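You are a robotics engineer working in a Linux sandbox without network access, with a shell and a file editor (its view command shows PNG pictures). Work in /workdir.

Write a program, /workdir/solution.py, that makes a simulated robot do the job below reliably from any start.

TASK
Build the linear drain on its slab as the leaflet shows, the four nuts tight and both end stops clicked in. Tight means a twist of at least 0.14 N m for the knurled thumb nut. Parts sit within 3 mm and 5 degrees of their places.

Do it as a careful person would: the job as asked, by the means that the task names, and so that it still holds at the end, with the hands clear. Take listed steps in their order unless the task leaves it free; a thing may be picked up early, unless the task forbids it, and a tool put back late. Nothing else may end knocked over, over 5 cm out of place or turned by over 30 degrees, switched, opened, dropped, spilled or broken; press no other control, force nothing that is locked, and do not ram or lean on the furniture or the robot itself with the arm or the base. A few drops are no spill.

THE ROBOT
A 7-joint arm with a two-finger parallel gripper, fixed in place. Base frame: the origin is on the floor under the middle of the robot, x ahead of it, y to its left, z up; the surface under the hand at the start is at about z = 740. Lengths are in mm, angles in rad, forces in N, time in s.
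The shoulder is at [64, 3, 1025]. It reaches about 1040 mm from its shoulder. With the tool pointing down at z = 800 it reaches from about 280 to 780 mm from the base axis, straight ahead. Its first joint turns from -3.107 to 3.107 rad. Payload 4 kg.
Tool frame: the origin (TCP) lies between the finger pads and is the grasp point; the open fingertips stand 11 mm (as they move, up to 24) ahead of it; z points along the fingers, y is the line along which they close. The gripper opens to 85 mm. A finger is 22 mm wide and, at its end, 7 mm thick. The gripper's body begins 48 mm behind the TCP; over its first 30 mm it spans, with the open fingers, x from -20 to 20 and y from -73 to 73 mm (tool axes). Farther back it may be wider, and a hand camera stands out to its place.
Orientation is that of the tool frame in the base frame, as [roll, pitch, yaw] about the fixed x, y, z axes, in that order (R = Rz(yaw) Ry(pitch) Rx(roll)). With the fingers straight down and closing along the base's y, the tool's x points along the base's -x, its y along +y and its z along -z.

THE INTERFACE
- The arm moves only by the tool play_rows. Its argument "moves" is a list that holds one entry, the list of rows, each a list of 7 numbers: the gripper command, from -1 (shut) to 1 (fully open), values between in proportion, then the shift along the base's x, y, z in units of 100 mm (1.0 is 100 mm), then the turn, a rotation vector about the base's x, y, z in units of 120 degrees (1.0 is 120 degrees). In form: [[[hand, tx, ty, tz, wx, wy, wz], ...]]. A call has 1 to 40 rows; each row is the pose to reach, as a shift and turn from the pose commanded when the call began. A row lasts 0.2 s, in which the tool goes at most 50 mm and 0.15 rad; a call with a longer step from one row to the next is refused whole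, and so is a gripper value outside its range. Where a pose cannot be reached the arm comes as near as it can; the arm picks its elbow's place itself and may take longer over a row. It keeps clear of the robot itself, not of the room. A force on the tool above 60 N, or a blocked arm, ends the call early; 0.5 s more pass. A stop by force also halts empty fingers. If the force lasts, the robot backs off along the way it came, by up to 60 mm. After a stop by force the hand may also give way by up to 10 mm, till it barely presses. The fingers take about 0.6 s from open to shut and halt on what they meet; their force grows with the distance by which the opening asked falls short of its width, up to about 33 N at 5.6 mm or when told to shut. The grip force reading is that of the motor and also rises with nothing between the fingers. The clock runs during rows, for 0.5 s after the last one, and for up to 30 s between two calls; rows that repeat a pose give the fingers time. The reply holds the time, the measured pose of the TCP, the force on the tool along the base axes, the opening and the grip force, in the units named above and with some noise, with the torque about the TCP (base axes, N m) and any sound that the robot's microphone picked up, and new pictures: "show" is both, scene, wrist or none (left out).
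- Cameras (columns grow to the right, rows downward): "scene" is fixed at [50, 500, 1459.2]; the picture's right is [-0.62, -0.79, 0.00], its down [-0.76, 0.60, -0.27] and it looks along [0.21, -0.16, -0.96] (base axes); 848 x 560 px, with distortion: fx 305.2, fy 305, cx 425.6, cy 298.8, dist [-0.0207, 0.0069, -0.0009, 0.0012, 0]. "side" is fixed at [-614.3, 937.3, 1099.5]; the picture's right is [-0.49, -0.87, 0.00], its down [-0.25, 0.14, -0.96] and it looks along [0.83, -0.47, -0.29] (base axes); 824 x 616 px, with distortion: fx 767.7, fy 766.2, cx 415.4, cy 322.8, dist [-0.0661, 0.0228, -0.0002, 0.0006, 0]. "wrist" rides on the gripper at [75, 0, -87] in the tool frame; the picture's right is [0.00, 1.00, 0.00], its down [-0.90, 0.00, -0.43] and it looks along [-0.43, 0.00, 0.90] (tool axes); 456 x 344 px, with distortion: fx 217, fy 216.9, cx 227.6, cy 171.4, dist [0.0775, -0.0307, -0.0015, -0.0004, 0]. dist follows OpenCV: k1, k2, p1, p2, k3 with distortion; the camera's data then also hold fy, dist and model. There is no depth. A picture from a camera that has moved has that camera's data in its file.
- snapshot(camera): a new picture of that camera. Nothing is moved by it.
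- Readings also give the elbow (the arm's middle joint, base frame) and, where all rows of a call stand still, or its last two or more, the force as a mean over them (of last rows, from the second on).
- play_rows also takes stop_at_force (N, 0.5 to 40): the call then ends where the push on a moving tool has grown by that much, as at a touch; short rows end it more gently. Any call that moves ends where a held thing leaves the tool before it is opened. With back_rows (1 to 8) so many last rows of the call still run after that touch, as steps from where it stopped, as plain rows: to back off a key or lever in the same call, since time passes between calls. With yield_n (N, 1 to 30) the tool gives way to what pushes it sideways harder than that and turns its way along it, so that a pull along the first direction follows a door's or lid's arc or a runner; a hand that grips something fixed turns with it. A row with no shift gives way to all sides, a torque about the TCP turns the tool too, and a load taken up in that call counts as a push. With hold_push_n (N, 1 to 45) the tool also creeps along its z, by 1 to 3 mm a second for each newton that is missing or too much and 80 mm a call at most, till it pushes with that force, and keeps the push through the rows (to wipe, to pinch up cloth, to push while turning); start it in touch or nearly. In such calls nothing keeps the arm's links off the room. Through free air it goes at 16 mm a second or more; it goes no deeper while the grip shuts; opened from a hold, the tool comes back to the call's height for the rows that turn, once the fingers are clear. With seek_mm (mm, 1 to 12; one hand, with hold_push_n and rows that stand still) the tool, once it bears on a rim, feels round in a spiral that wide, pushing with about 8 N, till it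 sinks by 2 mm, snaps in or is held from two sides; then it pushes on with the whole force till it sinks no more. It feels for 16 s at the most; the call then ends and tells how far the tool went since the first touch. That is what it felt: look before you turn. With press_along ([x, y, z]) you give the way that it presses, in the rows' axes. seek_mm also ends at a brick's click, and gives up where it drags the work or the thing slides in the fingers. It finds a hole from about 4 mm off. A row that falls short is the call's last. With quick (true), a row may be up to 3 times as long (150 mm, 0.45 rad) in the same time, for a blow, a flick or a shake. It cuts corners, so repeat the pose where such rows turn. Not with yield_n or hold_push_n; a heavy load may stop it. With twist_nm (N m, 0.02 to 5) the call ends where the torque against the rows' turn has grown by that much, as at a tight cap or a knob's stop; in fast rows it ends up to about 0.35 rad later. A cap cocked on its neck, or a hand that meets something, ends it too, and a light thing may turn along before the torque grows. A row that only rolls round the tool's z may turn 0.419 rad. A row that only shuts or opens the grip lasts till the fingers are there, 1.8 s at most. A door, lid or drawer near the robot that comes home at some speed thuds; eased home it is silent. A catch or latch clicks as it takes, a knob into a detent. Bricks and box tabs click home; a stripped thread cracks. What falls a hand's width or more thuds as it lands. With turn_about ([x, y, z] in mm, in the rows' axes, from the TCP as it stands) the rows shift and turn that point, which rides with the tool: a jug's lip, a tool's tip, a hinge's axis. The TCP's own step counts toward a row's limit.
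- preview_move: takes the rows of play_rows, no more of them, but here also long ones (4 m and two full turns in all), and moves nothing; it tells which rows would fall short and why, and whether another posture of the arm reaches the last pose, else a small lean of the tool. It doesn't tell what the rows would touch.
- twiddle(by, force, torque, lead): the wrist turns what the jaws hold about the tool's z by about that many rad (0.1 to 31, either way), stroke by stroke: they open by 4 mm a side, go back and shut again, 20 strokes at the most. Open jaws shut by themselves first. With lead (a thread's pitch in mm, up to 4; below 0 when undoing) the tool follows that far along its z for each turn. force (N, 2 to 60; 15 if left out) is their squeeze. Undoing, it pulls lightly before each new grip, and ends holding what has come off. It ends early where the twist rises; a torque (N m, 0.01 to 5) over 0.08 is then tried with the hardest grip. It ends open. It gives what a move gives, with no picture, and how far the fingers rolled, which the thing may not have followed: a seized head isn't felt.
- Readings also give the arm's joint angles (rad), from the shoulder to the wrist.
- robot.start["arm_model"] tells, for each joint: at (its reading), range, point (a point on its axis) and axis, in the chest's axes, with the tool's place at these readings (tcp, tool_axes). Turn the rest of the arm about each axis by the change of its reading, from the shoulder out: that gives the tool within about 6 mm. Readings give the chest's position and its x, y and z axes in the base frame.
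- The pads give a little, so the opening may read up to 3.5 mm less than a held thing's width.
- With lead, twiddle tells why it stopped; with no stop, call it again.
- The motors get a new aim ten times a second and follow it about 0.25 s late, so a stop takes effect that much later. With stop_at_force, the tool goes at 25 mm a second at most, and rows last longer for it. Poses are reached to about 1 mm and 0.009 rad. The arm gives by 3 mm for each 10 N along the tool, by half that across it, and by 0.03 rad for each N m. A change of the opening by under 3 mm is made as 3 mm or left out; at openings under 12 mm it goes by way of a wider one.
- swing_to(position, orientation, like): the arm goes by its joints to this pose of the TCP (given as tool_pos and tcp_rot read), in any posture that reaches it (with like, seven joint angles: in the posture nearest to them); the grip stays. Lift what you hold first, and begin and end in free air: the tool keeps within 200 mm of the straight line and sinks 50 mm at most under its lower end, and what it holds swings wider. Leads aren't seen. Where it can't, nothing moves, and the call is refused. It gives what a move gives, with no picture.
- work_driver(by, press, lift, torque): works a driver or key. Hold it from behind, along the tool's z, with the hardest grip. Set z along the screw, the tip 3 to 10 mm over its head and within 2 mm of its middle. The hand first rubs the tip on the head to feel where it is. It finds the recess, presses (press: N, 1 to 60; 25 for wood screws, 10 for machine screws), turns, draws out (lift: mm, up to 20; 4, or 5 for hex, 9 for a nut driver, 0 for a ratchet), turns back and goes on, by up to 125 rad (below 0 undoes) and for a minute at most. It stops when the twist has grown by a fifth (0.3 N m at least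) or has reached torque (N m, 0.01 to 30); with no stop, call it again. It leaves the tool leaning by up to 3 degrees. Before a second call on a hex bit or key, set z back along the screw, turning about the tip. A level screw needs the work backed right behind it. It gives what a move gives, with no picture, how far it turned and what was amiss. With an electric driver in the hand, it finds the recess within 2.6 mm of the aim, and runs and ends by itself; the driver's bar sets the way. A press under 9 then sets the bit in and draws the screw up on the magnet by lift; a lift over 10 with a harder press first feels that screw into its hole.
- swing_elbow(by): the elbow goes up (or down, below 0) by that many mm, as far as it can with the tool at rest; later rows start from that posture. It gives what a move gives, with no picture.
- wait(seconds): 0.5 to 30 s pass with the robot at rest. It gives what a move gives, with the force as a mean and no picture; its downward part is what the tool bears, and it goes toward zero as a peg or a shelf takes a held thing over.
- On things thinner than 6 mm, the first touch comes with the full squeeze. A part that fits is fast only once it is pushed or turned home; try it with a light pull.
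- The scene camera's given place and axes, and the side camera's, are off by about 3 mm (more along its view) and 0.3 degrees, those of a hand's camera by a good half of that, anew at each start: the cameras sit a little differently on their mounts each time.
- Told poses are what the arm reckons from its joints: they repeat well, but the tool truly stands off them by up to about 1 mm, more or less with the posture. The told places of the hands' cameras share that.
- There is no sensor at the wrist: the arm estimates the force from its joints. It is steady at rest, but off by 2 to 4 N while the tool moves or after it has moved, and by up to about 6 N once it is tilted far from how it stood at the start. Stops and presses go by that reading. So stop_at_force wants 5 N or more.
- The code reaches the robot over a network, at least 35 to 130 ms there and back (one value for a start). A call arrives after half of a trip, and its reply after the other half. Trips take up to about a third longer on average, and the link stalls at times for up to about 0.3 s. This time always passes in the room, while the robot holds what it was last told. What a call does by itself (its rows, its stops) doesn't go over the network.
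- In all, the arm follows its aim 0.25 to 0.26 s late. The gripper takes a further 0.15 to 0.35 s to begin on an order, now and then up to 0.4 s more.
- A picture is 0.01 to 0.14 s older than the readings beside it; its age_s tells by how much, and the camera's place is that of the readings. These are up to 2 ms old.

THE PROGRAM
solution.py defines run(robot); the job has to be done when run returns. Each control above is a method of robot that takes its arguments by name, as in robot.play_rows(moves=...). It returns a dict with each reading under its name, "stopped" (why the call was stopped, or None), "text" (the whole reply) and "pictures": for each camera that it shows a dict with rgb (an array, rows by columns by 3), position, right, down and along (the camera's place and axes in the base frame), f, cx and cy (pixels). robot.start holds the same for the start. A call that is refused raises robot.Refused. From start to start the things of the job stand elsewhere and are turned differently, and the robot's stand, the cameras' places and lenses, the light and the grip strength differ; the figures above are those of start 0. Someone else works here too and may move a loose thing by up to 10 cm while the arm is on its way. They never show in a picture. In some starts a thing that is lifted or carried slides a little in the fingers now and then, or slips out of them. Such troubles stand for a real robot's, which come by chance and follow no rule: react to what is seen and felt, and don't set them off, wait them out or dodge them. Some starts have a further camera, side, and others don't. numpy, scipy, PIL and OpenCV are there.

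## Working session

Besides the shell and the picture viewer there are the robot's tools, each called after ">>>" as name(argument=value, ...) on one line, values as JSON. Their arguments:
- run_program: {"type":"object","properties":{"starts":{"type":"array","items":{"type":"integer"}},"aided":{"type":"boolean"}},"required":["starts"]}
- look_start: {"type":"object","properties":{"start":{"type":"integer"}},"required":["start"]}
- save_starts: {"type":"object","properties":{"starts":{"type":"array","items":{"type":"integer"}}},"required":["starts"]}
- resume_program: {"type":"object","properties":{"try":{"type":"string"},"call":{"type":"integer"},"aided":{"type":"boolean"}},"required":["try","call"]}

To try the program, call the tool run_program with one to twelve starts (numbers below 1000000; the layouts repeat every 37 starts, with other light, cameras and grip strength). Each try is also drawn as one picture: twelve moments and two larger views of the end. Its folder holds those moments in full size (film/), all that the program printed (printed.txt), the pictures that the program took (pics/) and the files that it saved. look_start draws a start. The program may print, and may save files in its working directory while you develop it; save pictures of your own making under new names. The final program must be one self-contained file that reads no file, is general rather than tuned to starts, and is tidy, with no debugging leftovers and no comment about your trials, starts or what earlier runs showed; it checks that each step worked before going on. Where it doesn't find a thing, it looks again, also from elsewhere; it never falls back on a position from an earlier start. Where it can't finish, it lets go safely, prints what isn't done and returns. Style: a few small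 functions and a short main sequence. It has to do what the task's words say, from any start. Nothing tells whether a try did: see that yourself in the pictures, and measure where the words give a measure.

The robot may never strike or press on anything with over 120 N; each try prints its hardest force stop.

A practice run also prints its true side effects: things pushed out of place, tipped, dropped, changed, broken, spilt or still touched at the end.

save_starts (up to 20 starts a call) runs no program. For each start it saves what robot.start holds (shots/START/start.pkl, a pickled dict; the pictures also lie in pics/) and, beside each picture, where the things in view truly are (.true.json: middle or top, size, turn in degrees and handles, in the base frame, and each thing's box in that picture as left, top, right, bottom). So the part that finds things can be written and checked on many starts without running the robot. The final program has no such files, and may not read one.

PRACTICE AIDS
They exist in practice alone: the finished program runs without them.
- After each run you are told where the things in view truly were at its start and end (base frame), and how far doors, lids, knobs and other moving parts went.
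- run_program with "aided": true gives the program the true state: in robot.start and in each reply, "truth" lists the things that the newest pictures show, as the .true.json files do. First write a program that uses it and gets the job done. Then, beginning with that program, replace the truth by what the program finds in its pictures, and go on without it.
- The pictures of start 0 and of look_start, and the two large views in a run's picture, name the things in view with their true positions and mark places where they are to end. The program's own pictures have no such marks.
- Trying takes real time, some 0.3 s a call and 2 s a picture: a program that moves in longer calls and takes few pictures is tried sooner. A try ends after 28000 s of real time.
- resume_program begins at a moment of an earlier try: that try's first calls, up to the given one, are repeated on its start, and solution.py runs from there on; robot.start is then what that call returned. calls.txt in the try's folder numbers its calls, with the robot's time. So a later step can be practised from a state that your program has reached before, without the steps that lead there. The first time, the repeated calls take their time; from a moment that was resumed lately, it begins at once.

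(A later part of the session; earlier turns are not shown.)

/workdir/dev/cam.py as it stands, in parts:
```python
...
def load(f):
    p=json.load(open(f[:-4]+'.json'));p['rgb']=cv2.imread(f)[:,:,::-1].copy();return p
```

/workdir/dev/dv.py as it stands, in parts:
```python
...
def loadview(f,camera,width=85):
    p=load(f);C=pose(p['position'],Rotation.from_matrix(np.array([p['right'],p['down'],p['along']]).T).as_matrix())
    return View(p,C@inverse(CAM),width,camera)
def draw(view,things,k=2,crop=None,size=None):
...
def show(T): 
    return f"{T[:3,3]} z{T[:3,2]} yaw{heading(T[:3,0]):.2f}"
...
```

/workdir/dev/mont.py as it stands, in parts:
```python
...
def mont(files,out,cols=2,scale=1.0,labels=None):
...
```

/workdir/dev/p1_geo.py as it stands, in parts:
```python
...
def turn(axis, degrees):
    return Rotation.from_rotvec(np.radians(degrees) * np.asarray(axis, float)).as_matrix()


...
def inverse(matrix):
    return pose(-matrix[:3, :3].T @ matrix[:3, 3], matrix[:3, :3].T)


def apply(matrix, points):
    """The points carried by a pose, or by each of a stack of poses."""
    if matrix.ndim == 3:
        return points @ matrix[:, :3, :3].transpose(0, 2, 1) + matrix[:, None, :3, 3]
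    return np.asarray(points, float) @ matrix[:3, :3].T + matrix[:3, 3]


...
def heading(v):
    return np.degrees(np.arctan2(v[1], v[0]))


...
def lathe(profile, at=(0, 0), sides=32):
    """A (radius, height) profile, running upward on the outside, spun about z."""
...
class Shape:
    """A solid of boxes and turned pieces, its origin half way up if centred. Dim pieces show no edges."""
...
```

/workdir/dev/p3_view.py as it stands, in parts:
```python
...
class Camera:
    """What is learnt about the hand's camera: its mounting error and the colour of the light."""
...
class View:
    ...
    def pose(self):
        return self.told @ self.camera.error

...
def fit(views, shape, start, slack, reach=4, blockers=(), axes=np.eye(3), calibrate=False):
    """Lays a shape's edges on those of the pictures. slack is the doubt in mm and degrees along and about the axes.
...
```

```bash
cd /workdir/dev; cat p5_arm.py p6_bench.py; cat build.py devlog.py r_survey.py dv.py
```

```text
from p4_find import *


# ---------------------------------------------------------------- the arm and the room around it

SHOULDER = np.array([60, 0, 1025.0])
UPPER_ARM, FOREARM, WRIST = 421, 314, 309.5
LENS, SIGHT = np.array([75, 0, -87.0]), unit(np.array([-0.22, 0, 0.97]))
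OPEN = 85


class Mishap(Exception):
    """A step went wrong, and may be tried again after a new look."""


def pointing_down(yaw, tilt=0):
    """Tool axes with x toward yaw, and the fingers tilted that way."""
    return turn(Z, yaw) @ turn(X, 180) @ turn(Y, tilt)


def lean_and_spin(tool):
    """How the tool leans from pointing down, and how it is spun from facing away from the robot."""
    lean = swing(-Z, tool[:3, 2])
    return lean, wrapped(heading(Rotation.from_rotvec(-lean).apply(tool[:3, 0])) - heading(tool[:3, 3] - SHOULDER))


def strain(tool):
    """How awkward a tool pose is for the arm with its elbow up; infinite where it can't be had."""
    reach = tool[:3, 3] - WRIST * tool[:3, 2] - SHOULDER
    stretch, way, left = np.linalg.norm(reach), unit(reach), unit(np.cross(Z, reach))
    if not 255 < stretch < 718:
        return np.inf
    along = (stretch ** 2 + UPPER_ARM ** 2 - FOREARM ** 2) / (2 * stretch)
    forearm = unit(reach - along * way - np.sqrt(UPPER_ARM ** 2 - along ** 2) * np.cross(way, left))
    hinge, bend = unit(np.cross(forearm, tool[:3, 2])), angle(forearm, tool[:3, 2])
    twist = abs(signed_angle(left, hinge, forearm))
    roll = max(abs(signed_angle(-hinge, tool[:3, 1], tool[:3, 2])), abs(lean_and_spin(tool)[1]))
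    if bend > 110 or twist > 115 or roll > 152:
        return np.inf
    excess = np.array([300 - stretch, stretch - 685, 22 - bend, bend - 95, twist - 70, roll - 105])
    return excess.clip(0) @ (1 / 45, 1 / 30, 1 / 15, 1 / 15, 1 / 40, 1 / 40) + roll / 600


def way_between(start, goal):
    """Poses from start to goal that never spin the tool through the stop of the wrist."""
    (lean, spin), (last_lean, last_spin) = lean_and_spin(start), lean_and_spin(goal)
    shift = goal[:3, 3] - start[:3, 3]
    count = 1 + int(max(np.linalg.norm(shift) / 35, (np.degrees(np.linalg.norm(last_lean - lean)) + abs(last_spin - spin)) / 7))
    poses = []
    for share in np.linspace(0, 1, count + 1):
        place = start[:3, 3] + share * shift
        upright = pointing_down(heading(place - SHOULDER) + spin + share * (last_spin - spin))
        poses.append(pose(place, Rotation.from_rotvec(lean + share * (last_lean - lean)).as_matrix() @ upright))
    return poses


def skin(blocks, spacing):
    """Points all over the surface of some blocks."""
    points = []
    for block in blocks:
        lines = [np.linspace(a, b, 2 + int(abs(b - a) / spacing)) for a, b in block]
        mesh = np.stack(np.meshgrid(*lines, indexing='ij'), -1)
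        shell = np.ones(mesh.shape[:3], bool)
        shell[1:-1, 1:-1, 1:-1] = False
        points.append(mesh[shell])
    return np.concatenate(points)


@lru_cache(None)
def hand_points(width, opening, margin):
    """Points on the fingers as they close from opening to width, with a margin around them, and on the rest."""
    tip, outer = fingertip(width), opening / 2 + margin
    fingers = [((-x, x), (a * width / 2, a * (outer + thick)), (tip - back, tip - front)) for a in SIDES
               for x, thick, back, front in ((8, 7, 2, 0), (11 + margin, 7, 5, 2), (11 + margin, 10, 9, 5),
                                             (11 + margin, 13.5, 40, 9))]
    return skin(fingers, 2.5), skin(finger_blocks(opening)[6:] + BODY_BLOCKS, 11)


class Ground:
    """For each millimetre of the bench, the height of what stands there and how far inside the clear top it is."""

    def __init__(self, middle, heights=np.full((1500, 1500), TABLE, np.float32), inset=np.zeros((1500, 1500), np.float32)):
        self.middle, self.heights, self.inset = middle[:2].round(), heights, inset

    def cells(self, points):
        return (np.asarray(points)[..., :2] - self.middle + 750.5).astype(np.int32).clip(0, 1499)

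    def __call__(self, points, heights=None):
        cells = self.cells(points)
        return (self.heights if heights is None else heights)[cells[..., 1], cells[..., 0]]

    def under(self, things):
        """This ground with some things on it."""
        quads = [quad for thing in things for quad in apply(thing.pose, thing.shape.quads)]
        heights = np.zeros_like(self.heights)
        for quad in sorted(quads, key=lambda corners: corners[:, 2].max()):
            cv2.fillConvexPoly(heights, self.cells(quad), float(quad[:, 2].max()))
        return Ground(self.middle, np.maximum(heights, self.heights), self.inset)

    @cached_property
    def widened(self):
        return cv2.dilate(self.heights, cv2.getStructuringElement(cv2.MORPH_ELLIPSE, (15, 15)))

    def clearance(self, tool, fine, coarse):
        """The least height over the ground of points on the tool, the coarse ones with a margin."""
        fine, coarse = apply(tool, fine), apply(tool, coarse)
        return min((fine[:, 2] - self(fine)).min(), (coarse[:, 2] - self(coarse, self.widened)).min() - 4)


class Arm:
    """Moves the tool. aim follows the commanded pose, about which the readings scatter."""

    def __init__(self, robot):
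        self.robot, self.camera, self.opening = robot, Camera(), OPEN
        self.read(robot.start)

    def read(self, reply, aim=None):
        self.reply, self.width, self.force = reply, reply['width'], np.array(reply['wrist_force'])
        self.pose = pose(reply['tool_pos'], Rotation.from_euler('xyz', reply['tcp_rot']).as_matrix())
        self.arrived = aim is not None and not reply['stopped'] and np.all(
            np.abs(difference(aim, self.pose)) < (3, 3, 3, 0.03, 0.03, 0.03))
        self.readings = min(self.readings + 1, 5) if self.arrived else 1
        self.aim = nudged(aim, difference(self.pose, aim) / self.readings) if self.arrived else self.pose
        return self.arrived

    def call(self, name, aim=None, **options):
        reply = getattr(self.robot, name)(**options)
        note_reply(name, reply, options)  # DEV
        return self.read(reply, aim)

    def follow(self, poses, **options):
        """Plays one row for each pose, and tells whether the tool got to the last."""
        for first in range(0, len(poses), 40):
            rows = [np.r_[2 * self.opening / OPEN - 1, difference(goal, self.aim) / np.repeat([100, np.radians(120)], 3)]
                    for goal in poses[first:first + 40]]
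            if not self.call('play_rows', poses[first + len(rows) - 1], moves=[np.array(rows).tolist()], **options):
                return False
        return True

    def line(self, start, goal, step=35):
        change = difference(goal, start)
        count = 1 + int(max(np.linalg.norm(change[:3]) / step, np.linalg.norm(change[3:]) / 0.13))
        return [nudged(start, change * k / count) for k in range(1, count + 1)]

    def move(self, goal, step=35, **options):
        return self.follow(self.line(self.aim, goal, step) + [goal], **options)

    def stay(self, rows, **options):
        return self.follow([self.aim] * rows, **options)

    def grip(self, opening):
        self.opening = float(np.clip(opening, 0, OPEN))
        self.stay(3)

    def swing_to(self, goal):
        """Goes by the joints, into the posture with the elbow up."""
        like = [np.radians(heading(goal[:3, 3] - SHOULDER)), 0.5, 0, 1.5, 0, 1.1, -np.radians(lean_and_spin(goal)[1])]
        turns = Rotation.from_matrix(goal[:3, :3]).as_euler('xyz')
        try:
            return self.call('swing_to', goal, position=goal[:3, 3].tolist(), orientation=turns.tolist(), like=like)
        except self.robot.Refused:
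            return False

    def travel(self, goal, ground, load=np.zeros((0, 3))):
        """Goes up, across and down to the goal, so that the hand and its load stay over everything."""
        fine, coarse = hand_points(round(self.width), round(max(self.width, self.opening)), 0)
        points, way = np.r_[fine[::7], coarse, load], way_between(self.aim, goal)
        level = max(step[2, 3] + 6 - ground.clearance(step, points[:1], points) for step in way)
        way = way_between(*(shifted(end, Z * max(0, level - end[2, 3])) for end in (self.aim, goal)))
        corners = [self.aim, way[0], *way, way[-1], goal, goal]
        return self.follow([step for a, b in zip(corners, corners[1:]) for step in self.line(a, b, 45)])

    def look(self):
        self.stay(1, show='wrist')
        return View(self.reply['pictures']['wrist'], self.pose, self.width, self.camera)


def vantage(target, distance, yaw, tilt):
    """The tool pose whose camera has the target well in sight at a distance."""
    axes = pointing_down(yaw, tilt)
    return pose(target - axes @ (LENS + distance * SIGHT), axes)
from p5_arm import *


# ---------------------------------------------------------------- knowing the bench

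KIT = {'sleeve': 4, 'sieve': 1, 'bridge': 2, 'strip': 3, 'channel': 1, 'carrier': 1, 'trap': 1, 'seal': 1,
       'end stop': 2, 'nut': 4}


def chart(views, slab, boards):
    """The bare bench, and the same with slopes rising wherever something other than its top shows behind or beside."""
    bare = Ground(slab.place).under([slab, *boards])
    spots = bare.middle + grid(5, 150).reshape(301, 301, 2)[:300, :300] + 2
    points = np.dstack([spots, np.full((300, 300), TABLE)])
    total = sum(sample(np.dstack([view.tint('brown'), view.free]), view.project(points)) for view in views)
    top = np.where(bare(spots) > TABLE, 1, total[..., 0] / (total[..., 1] + 0.1))
    patches = ndimage.label(ndimage.gaussian_filter(top, 4) > 0.4)[0]
    clear = ndimage.binary_fill_holes(patches == patches[150, 150])
    inset = 5 * (ndimage.distance_transform_edt(clear) - ndimage.distance_transform_edt(~clear))
    slopes = (-1.75 * inset).clip(0, 280) * (apply(inverse(slab.pose), points)[..., 1] > -100)
    bare.inset, slopes = (cv2.resize(image.astype(np.float32), (1500, 1500)) for image in (inset, slopes))
    return bare, Ground(slab.place, bare.heights + slopes, bare.inset)


class Bench:
    """Where the slab, the boards, the loose parts and the built parts are."""

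    def __init__(self, arm):
        self.arm, self.boards, self.loose, self.built = arm, [], [], []
        self.slab = self.find_slab()
        self.bare = self.room = Ground(self.slab.place).under([self.slab])
        self.find_boards()

    def find_slab(self):
        """Looks round from high up, then turns the hand over the slab to learn the camera's errors."""
        arm = self.arm
        for bearing, radius in ((60, 560), (85, 560), (30, 560), (0, 520), (120, 520), (-45, 520), (-90, 520)):
            target = np.r_[SHOULDER[:2], TABLE] + turn(Z, bearing) @ X * radius
            goal = vantage(target, 450, bearing, 14)
            if arm.swing_to(goal) or arm.follow(way_between(arm.aim, shifted(arm.aim, Z * 80)) + way_between(shifted(arm.aim, Z * 80), goal)):
                self.overview = [arm.look()]
                for slab in Search(self.overview, 'slab', Ground(target), ()).find(1, target, 450):
                    return self.calibrate(slab)
        raise Mishap('the slab is nowhere to be seen')

    def calibrate(self, slab):
        arm, views = self.arm, []
        bearing = heading(slab.place - SHOULDER)
        yaw = bearing - 90 + wrapped(heading(slab.pose[:3, 0]) - bearing + 90, 180)
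        slab.pose = pose(np.r_[slab.place[:2], TABLE + 20], turn(Z, yaw))
        for spin, tilt, height in ((0, 22, 150), (0, -18, 130), (-125, 0, 110), (-40, 0, 110), (45, 0, 110), (130, 0, 110)):
            axes = pointing_down(bearing + spin, tilt)
            if arm.follow(way_between(arm.aim, pose(slab.place - height * axes[:, 2], axes))):
                views.append(arm.look())
        for reach in (8, 4, 2):
            slab.pose = fit(views, slab.shape, slab.pose, (9, 9, 0.7, 0.1, 0.1, 3), reach, calibrate=True)[0]
        spots = apply(slab.pose, np.c_[grid(12, 7) * (1.9, 1), np.zeros(225)])
        arm.camera.grey = np.median(np.concatenate([sample(view.rgb, view.project(spots[view.sees(spots)])) for view in views]), 0)
        note('slab', slab, difference(arm.camera.error, np.eye(4)) * [1, 1, 1, 1e3, 1e3, 1e3], arm.camera.grey)  # DEV
        self.overview += views
        return slab

    def view_of(self, target, distance, spins=(0, -40, 40, -80, 80)):
        """A picture of a spot from about straight above, or from as near to that as the arm gets."""
        bearing = heading(target - SHOULDER)
        goals = [(strain(goal) + abs(tilt - 13) / 30 + abs(spin) / 200, goal) for spin in spins for tilt in (13, 0, -12, 25, 37)
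                 for goal in [vantage(target, distance, bearing + spin, tilt)]]
        self.arm.travel(min(goals, key=lambda entry: entry[0])[1], self.room)
        return self.arm.look()

    def find_boards(self):
        views = self.overview[:1] + [self.view_of(apply(self.slab.pose, (300 * side, -30, 0)), 400) for side in SIDES]
        self.boards = Search(views, 'board', Ground(self.slab.place), [self.slab]).find(2, self.slab.place, 550)
        self.overview += views[1:]

    def survey(self):
        views = []
        for board in self.boards:
            centre = apply(inverse(self.slab.pose), board.place)
            for x, y in ((-70, 100), (-70, -20), (-70, -140), (90, -140), (90, -20), (90, 100)):
                views.append(self.view_of(apply(self.slab.pose, centre + (x, y, 0)), 250))
        return views
import sys,glob,re
dev='--final' not in sys.argv
files=sorted(glob.glob('/workdir/dev/p[0-9]_*.py'))+[a for a in sys.argv[1:] if a.endswith('.py')]
out=''
for f in files:
    s=open(f).read();s=re.sub(r'^from p\d_\w+ import \*\n','',s,flags=re.M)
    if not dev: s=''.join(l for l in s.splitlines(True) if '# DEV' not in l)
    out+=s
open('/workdir/solution.py','w').write(out);compile(out,'solution.py','exec');print(out.count('\n'),'lines')
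import numpy as np,os,time,pickle,re
import cv2; cv2.setNumThreads(1)
try:
    from threadpoolctl import threadpool_limits; threadpool_limits(1)
except Exception: pass
np.set_printoptions(precision=2,suppress=True,linewidth=250)
class DEV:
    out=None;calls=0
def note(*a):
    t=' '.join(f'{x:.2f}' if isinstance(x,(float,np.floating)) else str(x) for x in a)
    t=re.sub(r' +',' ',t).replace('[ ','[').replace(' ]',']')
    if DEV.out=='print': print(t)
    elif DEV.out is None:
        with open('log.txt','a') as f: print(t,file=f)
def note_reply(name,r,options):
    DEV.calls+=1
    rest=[l for l in r['text'].split('\n') if not l.startswith(('chest','elbow','joint','time','tool_pos','tcp_rot','wrist_','width','gripper_f')) and l.strip()]
    note(f'  #{DEV.calls}',name,{k:v for k,v in options.items() if k not in('moves','position','orientation','like')} or '',f"t{r['time']}",np.array(r['tool_pos']),'F',np.array(r['wrist_force']),'w',r['width'],'g',r['gripper_force'],'q',np.round(r['joint angles'],1),' | '.join(rest)[:400],'STOP '+str(r['stopped']) if r['stopped'] else '')
def keep(name,x):
    pickle.dump(x,open(name+'.pkl','wb'))

def run(robot):
    import json; json.dump(robot.start.get('truth'),open('truth.json','w'))
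    b=Bench(Arm(robot)); b.survey()
    keep('state',dict(slab=b.slab.pose,boards=[x.pose for x in b.boards],err=b.arm.camera.error,grey=b.arm.camera.grey))
# dev helpers for the tidy library
import sys,glob,json,re,time
from p3_view import *
from cam import load
from mont import mont
np.set_printoptions(precision=2,suppress=True,linewidth=200)
CAM=pose((75,0,-87),np.array([[0,1,0],[-.902,0,-.4318],[-.4318,0,.902]]).T)
def loadview(f,camera,width=85):
    p=load(f);C=pose(p['position'],Rotation.from_matrix(np.array([p['right'],p['down'],p['along']]).T).as_matrix())
    return View(p,C@inverse(CAM),width,camera)
def draw(view,things,k=2,crop=None,size=None):
    U=[]
    for shape,place in things:
        i,o=shape.edges(apply(inverse(place),view.eye));u=view.project(apply(place,shape.points[i]));U.append(u[sample(view.free,u)>.5])
    lo=np.zeros(2,int);im=view.rgb.clip(0,255).astype(np.uint8)[:,:,::-1]
    if crop is not None:
        c=view.project(things[0][1][:3,3]);r=int(crop*217/np.linalg.norm(things[0][1][:3,3]-view.eye));lo=(c-r).astype(int)
        im=cv2.getRectSubPix(im,(2*r+1,2*r+1),tuple(map(float,lo+r)));k=size/(2*r+1)
    im=cv2.resize(im,None,fx=k,fy=k,interpolation=cv2.INTER_CUBIC)
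    for u in U:
        for a in u: cv2.circle(im,tuple(((a-lo+.5)*k).astype(int)),1 if k>2.5 else 0,(0,0,255),-1)
    return im
def show(T): 
    return f"{T[:3,3]} z{T[:3,2]} yaw{heading(T[:3,0]):.2f}"
NAMES={'outlet seal':'seal','height sleeve':'sleeve','drain channel':'channel','support bridge':'bridge','odour trap':'trap','hair sieve':'sieve','tile carrier':'carrier','stone strip':'strip','knurled thumb nut':'nut','end stop':'end stop'}
def truth(d):
    T=json.load(open(d+'/truth.json'));return T['things'] if isinstance(T,dict) else T
```

```bash
cd /workdir/dev; cat t8.py; ls /workdir /workdir/runs; ls /workdir/runs/013_start49 /workdir/runs/013_start49/pics | head -60; cat /workdir/runs/013_start49/log.txt | cut -c1-260 | head -70
```

```text
import os; os.environ['OMP_NUM_THREADS']=os.environ['OPENBLAS_NUM_THREADS']='1'
from dv import *
from p6_bench import *
import pickle
from multiprocessing import Pool
D=pickle.load(open('cols.pkl','rb'))
def one(st):
    DEV.out=None;os.makedirs(f'/tmp/o{st}',exist_ok=True);os.chdir(f'/tmp/o{st}');open('log.txt','w')
    d=f'/workdir/runs/009_start{st}';cam=Camera();V=[loadview(f,cam) for f in sorted(glob.glob(d+'/pics/*wrist.png'))[1:]]
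    cam.grey=D[st]['grey'];slab=Thing('slab',D[st]['slab']);slab.pose=pose(np.r_[slab.place[:2],760],turn(Z,-45));t=time.time()
    for r in (8,4,2): slab.pose=fit(V,slab.shape,slab.pose,(9,9,.3,.05,.05,3),r,calibrate=True)[0]
    boards=Search(V,'board',Ground(slab.place),[slab]).find(2,slab.place,450)
    for b in boards: b.pose=pose(np.r_[b.place[:2],746],turn(Z,heading(b.pose[:3,0])))
    g,room=chart(V,slab,boards);cv2.imwrite(f'/tmp/g{st}.png',cv2.resize(((room.under([]).heights-730)*2+40*(g.inset>0)).clip(0,255).astype(np.uint8),(450,450))[::-1]);found=[]
    for k,n in KIT.items(): found+=Search(V,k,g,[slab]+boards+found).find(n,slab.place,620)
    out=[f'== {st} {time.time()-t:.0f}s boards {len(boards)} missing '+str({k:n-sum(f.kind==k for f in found) for k,n in KIT.items() if n>sum(f.kind==k for f in found)})]
    for tr in truth(d):
        c=[f for f in found if f.kind==NAMES[tr['name']]]
        if not c: continue
        f=min(c,key=lambda f:np.linalg.norm(f.place-tr['centre']));e=f.place-tr['centre'];tl=angle(f.pose[:3,2],Z)
        if f.kind in('sleeve','strip'): tl=min(tl,180-tl)
        if np.abs(e).max()>8 and f.kind!='nut' or abs(tl-tr['tilt'])>7: out.append(f"  {f} err {e.round(1)} tilt {tl:.0f}/{tr['tilt']}")
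    out.append('  '+' '.join(f"{k[:3]}:"+','.join(f'{f.score:.2f}' for f in found if f.kind==k) for k in KIT))
    rej=[(l.split()[1],float(l.split('s')[-1].strip('>\n'))) for l in open('log.txt')]
    out.append('  rej '+str([r for r in rej if .55<r[1]<=.76]))
    cv2.imwrite(f'/tmp/o{st}.png',draw(V[4],[(f.shape,f.pose) for f in found],2)[:520,200:800])
    return '\n'.join(out)
sts=[int(a) for a in sys.argv[1:]] or range(38,50)
with Pool(2) as p:
    for r in p.imap(one,sts): print(r)
mont([f'/tmp/o{s}.png' for s in sts],'m1.png',3)

mont([f'/tmp/g{s}.png' for s in sts],'m2.png',4)
/workdir:
dev
pics
runs
shots
solution.py
start0

/workdir/runs:
002_start1
004_start0
005_start0
006_start0
007_start0
008_start3
009_start38
009_start39
009_start40
009_start41
009_start42
009_start43
009_start44
009_start45
009_start46
009_start47
009_start48
009_start49
010_start0
011_start0
012_start49
013_start49
/workdir/runs/013_start49:
calls.txt
film
film.png
log.txt
pics
printed.txt
solution.py
state.pkl
truth.json

/workdir/runs/013_start49/pics:
000_scene.json
000_scene.png
000_side.json
000_side.png
000_wrist.json
000_wrist.png
003_wrist.json
003_wrist.png
005_wrist.json
005_wrist.png
009_wrist.json
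009_wrist.png
012_wrist.json
012_wrist.png
015_wrist.json
015_wrist.png
017_wrist.json
017_wrist.png
022_wrist.json
022_wrist.png
025_wrist.json
025_wrist.png
028_wrist.json
028_wrist.png
030_wrist.json
030_wrist.png
033_wrist.json
033_wrist.png
035_wrist.json
035_wrist.png
038_wrist.json
038_wrist.png
040_wrist.json
040_wrist.png
043_wrist.json
043_wrist.png
045_wrist.json
045_wrist.png
048_wrist.json
048_wrist.png
050_wrist.json
050_wrist.png
053_wrist.json
053_wrist.png
055_wrist.json
055_wrist.png
 #1 swing_to t5.6 [310.1 431.7 1087.2] F [-1.1 -1. 1.2] w 85.30 g 0.10 q [1. 0.3 -0.1 1.4 0. 1.2 -0.] 
 #2 play_rows {'show': 'wrist'} t6.4 [309.8 431.8 1087.2] F [-1.1 -1. 1.2] w 85.30 g 0.00 q [1. 0.3 -0.1 1.4 0. 1.2 -0.] mean force: [-1.08, -0.98, 1.21] 
found slab [-110. 504.54] 0.42 <slab [-86.3 488. 760.1] z[-0. -0. 1.] x135.2 s0.46>
found slab [340. 524.1] 0.39 <slab [286.6 560.3 760.8] z[0.01 -0. 1.] x135.2 s1.09>
 #3 play_rows t9.3 [264.5 508.5 899.] F [1.3 -0.1 0.9] w 85.30 g 0.00 q [1.1 0.5 -0.1 1.8 0.1 0.5 -0.1] 
 #4 play_rows {'show': 'wrist'} t10.1 [264.9 508.3 899.4] F [1.2 -0.2 0.7] w 85.30 g 0.00 q [1.1 0.5 -0.1 1.8 0.1 0.5 -0.1] mean force: [1.27, -0.16, 0.72] 
 #5 play_rows t13.1 [298.8 591. 884.9] F [-1.4 -1.3 0.5] w 85.30 g 0.00 q [1.2 1.3 -0.1 0.1 0.1 2. 0.] out of reach, approached as far as the arm can: row 7 (row 7: joint 4, 6 at its end (1 is at the shoulder); short by 7.0 mm and 0.052 rad) 
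 #6 play_rows t18.0 [286.4 559.5 870.2] F [0.9 0.2 -0.9] w 85.30 g 0.10 q [1.3 0.8 0.3 1.1 -0.2 1.2 -2.] 
 #7 play_rows {'show': 'wrist'} t18.8 [286.3 559.9 869.7] F [1. 0. -1.] w 85.30 g 0.00 q [1.3 0.9 0.3 1.1 -0.2 1.2 -2.] mean force: [0.98, 0.03, -0.95] 
 #8 play_rows t22.3 [286.6 559.6 869.1] F [-0.8 0.1 -0.3] w 85.30 g 0.00 q [1.2 0.9 -0.1 1.1 0. 1.2 -0.7] 
 #9 play_rows {'show': 'wrist'} t23.2 [286.6 560.1 869.7] F [-0.3 0.2 -0.2] w 85.30 g 0.00 q [1.2 0.9 -0.1 1.1 0. 1.2 -0.7] mean force: [-0.29, 0.25, -0.2] 
 #10 play_rows t26.6 [286.9 560.6 870.1] F [-0.2 -0.7 0.6] w 85.30 g 0.10 q [1. 0.9 -0.4 1.1 0.3 1.2 0.6] 
 #11 play_rows {'show': 'wrist'} t27.4 [286.8 560.5 869.9] F [-0.2 -0.7 0.6] w 85.30 g 0.00 q [1. 0.9 -0.4 1.1 0.3 1.2 0.6] mean force: [-0.16, -0.68, 0.58] 
 #12 play_rows t31.0 [287.1 560.3 869.4] F [-0.8 -1.1 0.1] w 85.30 g 0.10 q [0.9 1. -0.7 1.1 0.6 1.3 1.9] 
 #13 play_rows {'show': 'wrist'} t31.8 [287.2 560.6 870.4] F [-0.6 -0.9 0.1] w 85.30 g 0.10 q [0.9 1. -0.7 1.1 0.6 1.3 1.9] mean force: [-0.53, -0.93, 0.15] 
slab <slab [289. 558.5 760.3] z[0. 0. 1.] x-44.9 s1.09> [1.91 0.95 0.57 1.87 1.33 1.05] [140.69 141.19 141.53]
 #14 play_rows t40.8 [436.3 291.1 1058.8] F [0.3 0.9 -0.3] w 85.30 g 0.00 q [0.5 0.2 -0.2 1.6 0.1 1.1 -0.] 
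 #15 play_rows t42.0 [437.2 291.9 1058.9] F [0. 0.1 -0.4] w 85.30 g 0.00 q [0.5 0.3 -0.2 1.6 0.1 1.1 -0.] mean force: [0.17, 0.75, -0.49] 
 #16 play_rows {'show': 'wrist'} t42.8 [437.2 291.9 1058.9] F [0. 0.2 -0.4] w 85.30 g 0.10 q [0.5 0.3 -0.2 1.6 0.1 1.1 -0.] mean force: [-0.09, 0.12, -0.34] 
 #17 play_rows t47.5 [56.1 633.5 1040.4] F [2.3 -0.8 -0.3] w 85.30 g 0.10 q [1.3 0.5 -0.5 1.3 0.3 0.9 -0.2] mean force: [2.11, -0.62, -0.1] 
 #18 play_rows {'show': 'wrist'} t48.3 [56.1 633.5 1040.4] F [2.2 -0.9 -0.2] w 85.30 g 0.00 q [1.3 0.5 -0.5 1.3 0.3 0.9 -0.2] mean force: [2.28, -0.86, -0.28] 
found board [480.31 295.44] 0.35 <board [508.5 325.6 746.1] z[0. 0. 1.] x45.0 s0.94>
found board [73.79 749.79] 0.26 <board [56.8 758.4 747.] z[-0. 0.01 1.] x45.3 s0.93>
 #19 play_rows t53.9 [489.8 408.5 894.6] F [1. -0.1 0.9] w 85.30 g 0.10 q [0.6 0.7 -0.2 1.5 0.2 0.8 -0.1] mean force: [0.79, -0.06, 0.99] 
 #20 play_rows {'show': 'wrist'} t54.7 [489.8 408.4 894.6] F [1. -0.1 1.] w 85.30 g 0.00 q [0.6 0.7 -0.2 1.5 0.2 0.8 -0.1] mean force: [0.97, -0.12, 1.0] 
 #21 play_rows t57.1 [404.6 323.7 894.8] F [0.7 -0.5 -0.5] w 85.30 g 0.10 q [0.6 0.4 -0.2 1.9 0.2 0.6 -0.2] mean force: [0.54, -0.35, -0.51] 
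 #22 play_rows {'show': 'wrist'} t58.0 [404.6 323.7 894.7] F [0.7 -0.2 -0.6] w 85.30 g 0.00 q [0.6 0.4 -0.2 1.9 0.2 0.6 -0.2] mean force: [0.64, -0.3, -0.58] 
 #23 play_rows t60.4 [320.4 239.1 894.8] F [0.8 0. -0.7] w 85.30 g 0.00 q [0.5 0.2 -0.3 2.2 0.1 0.5 -0.1] mean force: [0.76, -0.04, -0.82] 
 #24 play_rows {'show': 'wrist'} t61.2 [320.4 239.1 894.7] F [0.8 0. -0.8] w 85.30 g 0.00 q [0.5 0.2 -0.3 2.2 0.1 0.5 -0.1] mean force: [0.86, 0.03, -0.81] 
 #25 play_rows t63.9 [422.6 143.3 894.9] F [-0.9 0. -0.4] w 85.30 g 0.10 q [0.3 0.3 -0.1 2.1 0.1 0.5 -0.1] mean force: [-0.86, 0.02, -0.33] 
 #26 play_rows {'show': 'wrist'} t64.7 [422.6 143.4 895.] F [-1. 0.1 -0.4] w 85.30 g 0.10 q [0.3 0.3 -0.1 2.1 0.1 0.5 -0.1] mean force: [-0.92, 0.08, -0.32] 
 #27 play_rows t67.2 [509.6 223.6 894.] F [-0.2 -0.5 0.2] w 85.30 g 0.10 q [0.4 0.5 -0.1 1.8 0.1 0.6 -0.1] mean force: [0.12, -0.02, 0.33] 
 #28 play_rows {'show': 'wrist'} t68.0 [509.6 223.6 894.1] F [-0.1 -0.4 0.2] w 85.30 g 0.00 q [0.4 0.5 -0.1 1.8 0.1 0.6 -0.1] mean force: [-0.09, -0.39, 0.22] 
 #29 play_rows t70.4 [595.3 305.9 894.2] F [1. 0.5 1.] w 85.30 g 0.10 q [0.4 0.7 -0.1 1.4 0.1 0.8 -0.1] mean force: [0.87, 0.68, 1.13] 
 #30 play_rows {'show': 'wrist'} t71.3 [595.3 305.9 894.4] F [0.9 0.4 0.9] w 85.30 g 0.10 q [0.4 0.7 -0.1 1.4 0.1 0.8 -0.1] mean force: [0.95, 0.49, 0.98] 
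 #31 play_rows t77.1 [75.9 794.7 881.] F [0.9 -0.4 0.5] w 85.30 g 0.00 q [1.5 1. -0.3 0.8 0.3 0.9 -0.2] mean force: [0.96, -0.44, 0.39] 
 #32 play_rows {'show': 'wrist'} t78.0 [75.9 794.7 881.1] F [1. -0.4 0.4] w 85.30 g 0.00 q [1.5 1. -0.3 0.8 0.3 0.9 -0.2] mean force: [0.98, -0.39, 0.41] 
 #33 play_rows t80.2 [-2.5 739.1 895.5] F [0.2 0.3 1.1] w 85.30 g 0.00 q [1.6 1.1 -0.3 0.7 0.3 1.2 -0.1] mean force: [0.29, -0.27, 1.33] 
 #34 play_rows {'show': 'wrist'} t81.0 [-2.4 739.1 895.4] F [0. 0.2 1.1] w 85.30 g 0.00 q [1.6 1.1 -0.3 0.7 0.3 1.2 -0.1] mean force: [0.09, 0.25, 1.06] 
 #35 play_rows t83.5 [-80.3 655.1 895.6] F [1.3 -0.5 -0.4] w 85.30 g 0.10 q [1.6 0.8 -0.4 1.1 0.3 1. -0.2] mean force: [1.11, -0.45, -0.55] 
 #36 play_rows {'show': 'wrist'} t84.3 [-80.3 655.1 895.5] F [1.3 -0.5 -0.4] w 85.30 g 0.10 q [1.6 0.8 -0.4 1.1 0.3 1. -0.2] mean force: [1.36, -0.63, -0.47] 
 #37 play_rows t86.9 [25.3 541.4 895.9] F [0.1 0.6 0.5] w 85.30 g 0.00 q [1.4 0.6 -0.3 1.7 0.3 0.7 -0.2] mean force: [0.15, 0.68, 0.47] 
 #38 play_rows {'show': 'wrist'} t87.7 [25.4 541.5 895.7] F [0.1 0.7 0.5] w 85.30 g 0.00 q [1.4 0.6 -0.3 1.7 0.3 0.7 -0.2] mean force: [0.07, 0.74, 0.44] 
 #39 play_rows t90.2 [102.8 625.8 895.4] F [-0.7 -1.4 -0.1] w 85.30 g 0.10 q [1.3 0.7 -0.3 1.3 0.3 0.9 -0.2] mean force: [-0.64, -1.34, 0.07] 
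 #40 play_rows {'show': 'wrist'} t91.0 [102.8 625.9 895.6] F [-0.7 -1.3 -0.3] w 85.30 g 0.00 q [1.3 0.7 -0.3 1.3 0.3 0.9 -0.2] mean force: [-0.77, -1.44, -0.16] 
 #41 play_rows t93.5 [182.1 712. 894.5] F [-0.2 -0.6 -1.1] w 85.30 g 0.00 q [1.3 1. -0.3 0.8 0.3 1.1 -0.1] mean force: [-0.07, -0.41, -0.88] 
 #42 play_rows {'show': 'wrist'} t94.3 [181.9 711.9 894.5] F [-0.2 -0.6 -1.2] w 85.30 g 0.10 q [1.3 1. -0.3 0.8 0.3 1.1 -0.1] mean force: [-0.18, -0.49, -1.19] 
```

View /workdir/start0/pics/000_scene.png

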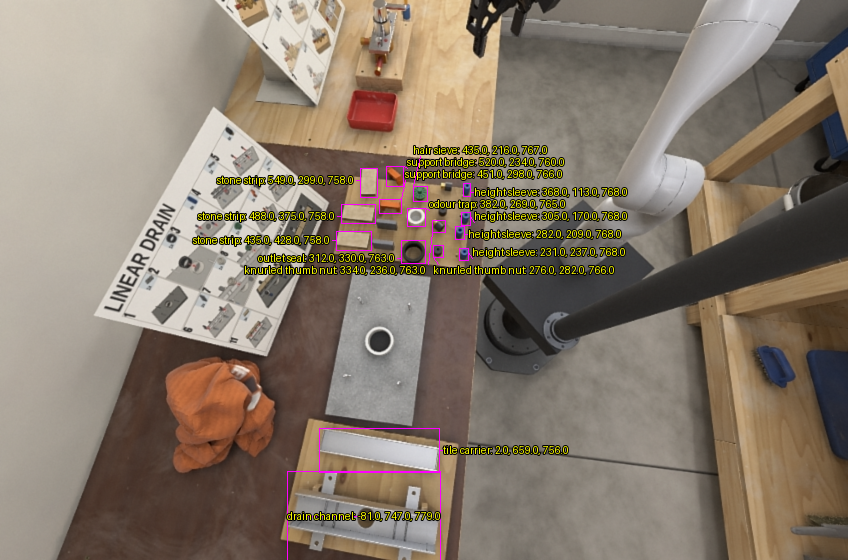

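```bash
cd /workdir; ls runs/006_start0/pics | grep png; ls dev/*.png; cat dev/mont.py dev/cam.py
```

```text
000_scene.png
000_side.png
000_wrist.png
005_wrist.png
006_wrist.png
008_wrist.png
009_wrist.png
011_wrist.png
015_wrist.png
016_wrist.png
017_wrist.png
018_wrist.png
020_wrist.png
021_wrist.png
025_wrist.png
026_wrist.png
030_wrist.png
031_wrist.png
032_wrist.png
034_wrist.png
035_wrist.png
039_wrist.png
040_wrist.png
042_wrist.png
043_wrist.png
045_wrist.png
046_wrist.png
dev/m1.png
dev/m2.png
dev/m3.png
import sys,cv2,numpy as np
def mont(files,out,cols=2,scale=1.0,labels=None):
    ims=[cv2.imread(f) if isinstance(f,str) else f for f in files]
    ims=[cv2.resize(i,None,fx=scale,fy=scale,interpolation=cv2.INTER_CUBIC if scale>1 else cv2.INTER_AREA) for i in ims]
    h=max(i.shape[0] for i in ims);w=max(i.shape[1] for i in ims)
    rows=(len(ims)+cols-1)//cols
    M=np.zeros((rows*h,cols*w,3),np.uint8)
    for k,i in enumerate(ims):
        M[k//cols*h:k//cols*h+i.shape[0],k%cols*w:k%cols*w+i.shape[1]]=i
        if labels: cv2.putText(M,str(labels[k]),(k%cols*w+4,k//cols*h+18),0,0.6,(0,255,255),2)
    cv2.imwrite(out,M)
if __name__=='__main__':
    mont(sys.argv[4:],sys.argv[1],int(sys.argv[2]),float(sys.argv[3]),[f.split('/')[-1][:-4] for f in sys.argv[4:]])
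import numpy as np,cv2,json
def K(p): return np.array([[p['f'],0,p['cx']],[0,p['fy'],p['cy']],[0,0,1.]])
def Rc(p): return np.array([p['right'],p['down'],p['along']],float)
def ray(p,uv):
    n=cv2.undistortPoints(np.array(uv,float).reshape(-1,1,2),K(p),np.array(p['dist'],float)).reshape(-1,2)
    return np.c_[n,np.ones(len(n))]@Rc(p)
def onz(p,uv,z):
    d=ray(p,uv);o=np.array(p['position'])
    return o+d*((z-o[2])/d[:,2])[:,None]
def proj(p,X):
    X=np.array(X,float).reshape(-1,3)
    c=(X-np.array(p['position']))@Rc(p).T
    return cv2.projectPoints(c,np.zeros(3),np.zeros(3),K(p),np.array(p['dist'],float))[0].reshape(-1,2)
def tri(ps,uvs):
    A=np.zeros((3,3));b=np.zeros(3)
    for p,uv in zip(ps,uvs):
        d=ray(p,uv)[0];d/=np.linalg.norm(d);M=np.eye(3)-np.outer(d,d);A+=M;b+=M@np.array(p['position'])
    return np.linalg.solve(A,b)
def load(f):
    p=json.load(open(f[:-4]+'.json'));p['rgb']=cv2.imread(f)[:,:,::-1].copy();return p
```

```bash
cd /workdir/dev; python3 mont.py m1.png 3 1.0 ../runs/013_start49/pics/0{22,25,28,30,33,35}_wrist.png; cat /workdir/runs/013_start49/truth.json | head -c 1500
```

```text
[{"name": "outlet seal", "centre": [435.0, 357.0, 763.0], "size": [55.0, 55.0, 22.0], "yaw": -45.0, "tilt": 0, "foot_top_z": [752.0, 774.0]}, {"name": "height sleeve", "centre": [324.0, 339.0, 748.0], "size": [17.0, 17.0, 32.0], "yaw": 32.0, "tilt": 90, "foot_top_z": [737.0, 760.0]}, {"name": "height sleeve", "centre": [452.0, 454.0, 748.0], "size": [17.0, 17.0, 32.0], "yaw": 48.0, "tilt": 90, "foot_top_z": [740.0, 757.0]}, {"name": "height sleeve", "centre": [521.0, 248.0, 768.0], "size": [17.0, 17.0, 32.0], "yaw": 136.0, "tilt": 0, "foot_top_z": [752.0, 784.0]}, {"name": "height sleeve", "centre": [344.0, 362.0, 748.0], "size": [17.0, 17.0, 32.0], "yaw":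 88.0, "tilt": 90, "foot_top_z": [737.0, 760.0]}, {"name": "drain channel", "centre": [29.0, 787.0, 779.0], "size": [280.0, 136.0, 47.0], "yaw": 45.0, "tilt": 0, "foot_top_z": [756.0, 803.0]}, {"name": "support bridge", "centre": [639.0, 250.0, 748.0], "size": [16.0, 51.0, 28.0], "yaw": 118.0, "tilt": 90, "foot_top_z": [740.0, 756.0]}, {"name": "support bridge", "centre": [567.0, 317.0, 766.0], "size": [16.0, 51.0, 28.0], "yaw": -75.0, "tilt": 0, "foot_top_z": [752.0, 779.0]}, {"name": "odour trap", "centre": [488.0, 304.0, 765.0], "size": [43.0, 43.0, 27.0], "yaw": -45.0, "tilt": 0, "foot_top_z": [752.0, 779.0]}, {"name": "hair sieve", "centre": [505.0, 194.0, 767.0], "size": [38.0, 38.0, 30.0], "yaw": -152.0, "tilt": 0, "foot_top_z": [752.0, 782.0]}, {"name": "tile carrier", "centre": [114.0, 702.0, 756.0], "size": [250.0,
```

View /workdir/dev/m1.png

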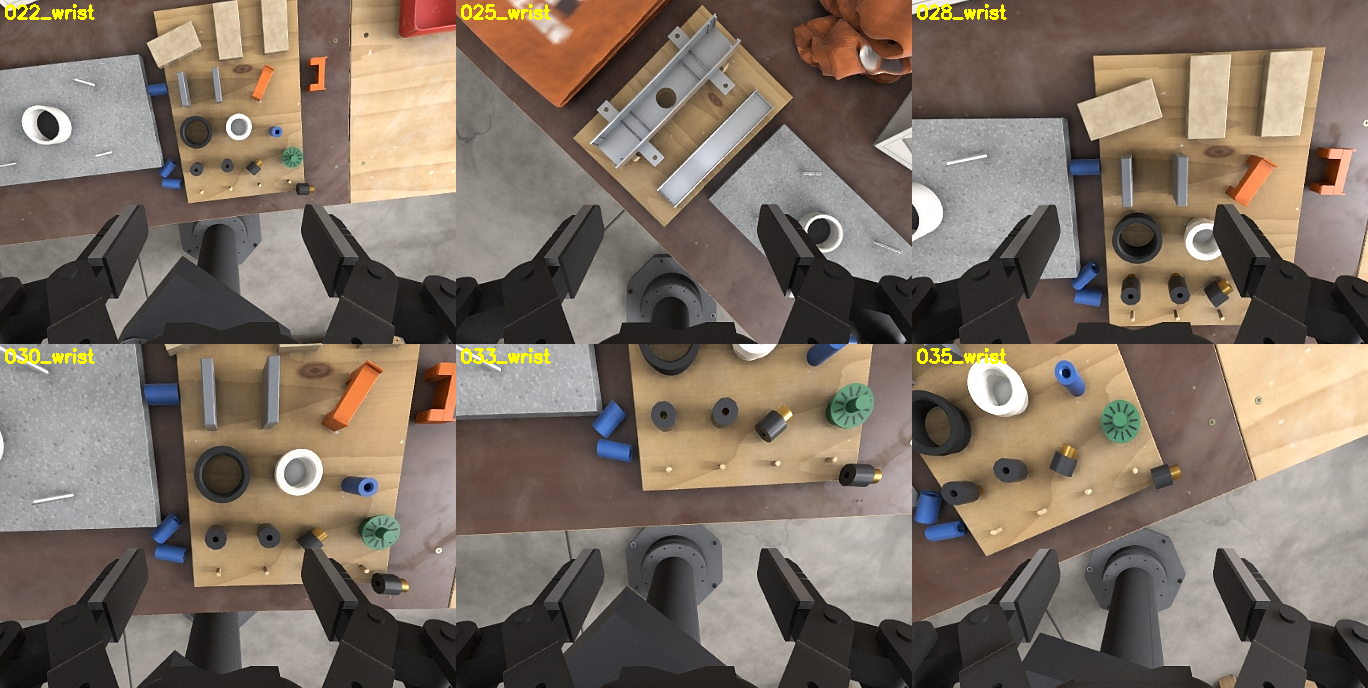

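```bash
cd /workdir/dev; cat > t10.py <<'E'
from dv import *
from p6_bench import *
import pickle
d='/workdir/runs/013_start49';S=pickle.load(open(d+'/state.pkl','rb'));cam=Camera();cam.error=S['err'];cam.grey=S['grey']
V=[loadview(f'{d}/pics/0{k}_wrist.png',cam) for k in (30,33,35,38)]
B=S['boards'][0];B=pose(np.r_[B[:2,3],752],turn(Z,heading(B[:3,0])));print(show(B))
peg=Shape([lathe([(3,0),(3,14),(0,14)],sides=12)],centred=False)
ims=[]
for v in V[1:]:
    ims.append(draw(v,[(peg,B@pose((-140,y,0))) for y in (-87,-29,29,87)],3)[150:650,300:1200])
mont(ims,'m1.png',1)
E
python3 t10.py
```

```text
[508.46 325.64 752.  ] z[0. 0. 1.] yaw45.02
```

View /workdir/dev/m1.png

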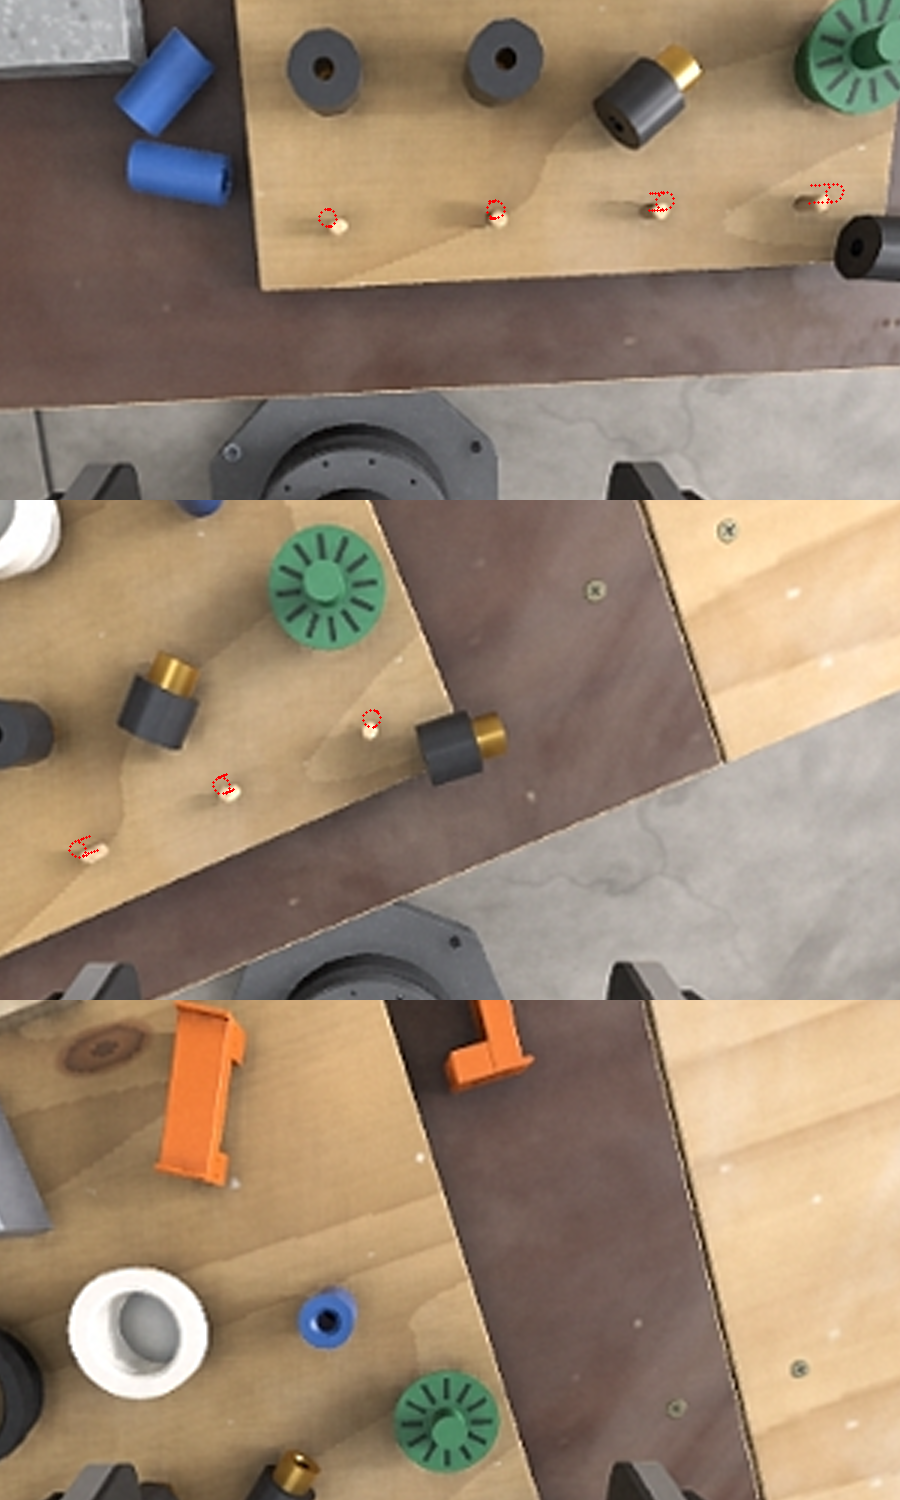

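```bash
cd /workdir/dev; cat > t10.py <<'E'
from dv import *
from p6_bench import *
import pickle
d='/workdir/runs/013_start49';S=pickle.load(open(d+'/state.pkl','rb'));cam=Camera();cam.error=S['err'];cam.grey=S['grey']
V=[loadview(f'{d}/pics/0{k}_wrist.png',cam) for k in (22,28,30,33,35)]
B=S['boards'][0];B=pose(np.r_[B[:2,3],752],turn(Z,heading(B[:3,0])));print(show(B))
peg=Shape([lathe([(2.5,0),(2.5,10),(0,10)],sides=12)],centred=False,spacing=1.5)
for y in (-84,-28,28,84):
    P,b,l=fit(V,peg,B@pose((-143,y,0)),(3,3,3,.1,.1,.1),3);print(apply(inverse(B),P[:3,3]),b)
# sleeves standing at z=768 in all layouts: spacing
import itertools
for s in range(37):
    T=json.load(open(f'/workdir/shots/{s}/pics/000_scene.true.json'));T=T['things'] if isinstance(T,dict) else T
    P=np.array([t['centre'] for t in T if t['name']=='height sleeve' and t['tilt']<5 and t['centre'][2]>765])
    if len(P)>2: Q=P@turn(Z,-45);Q=Q[np.argsort(Q[:,0])];print(s,(Q-Q[0])[:,:2].round(0).tolist())
E
python3 t10.py
```

```text
[508.46 325.64 752.  ] z[0. 0. 1.] yaw45.02
[-143.35  -84.81    1.9 ] 0.5546349628153016
[-143.46  -28.83    1.06] 0.5011640450728506
[-143.71   27.63    1.63] 0.5098030406793536
[-143.58   83.35    1.72] 0.547415339201748
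0 [[0.0, 0.0], [56.0, 16.0], [100.0, 5.0], [185.0, 9.0]]
2 [[0.0, 0.0], [120.0, 25.0], [227.0, 9.0]]
7 [[0.0, 0.0], [127.0, -10.0], [215.0, 3.0]]
8 [[0.0, 0.0], [7.0, 291.0], [112.0, 13.0]]
11 [[0.0, 0.0], [57.0, 0.0], [144.0, -18.0]]
13 [[0.0, 0.0], [36.0, 12.0], [100.0, 21.0]]
14 [[0.0, 0.0], [103.0, -8.0], [116.0, 197.0]]
15 [[0.0, 0.0], [56.0, 1.0], [147.0, 93.0]]
21 [[0.0, 0.0], [57.0, 0.0], [112.0, 1.0]]
24 [[0.0, 0.0], [153.0, -7.0], [193.0, 59.0]]
25 [[0.0, 0.0], [62.0, -6.0], [104.0, -76.0], [148.0, -170.0]]
29 [[0.0, 0.0], [54.0, 171.0], [79.0, -17.0]]
32 [[0.0, 0.0], [120.0, -131.0], [204.0, 27.0]]
35 [[0.0, 0.0], [109.0, 17.0], [162.0, -4.0]]
```

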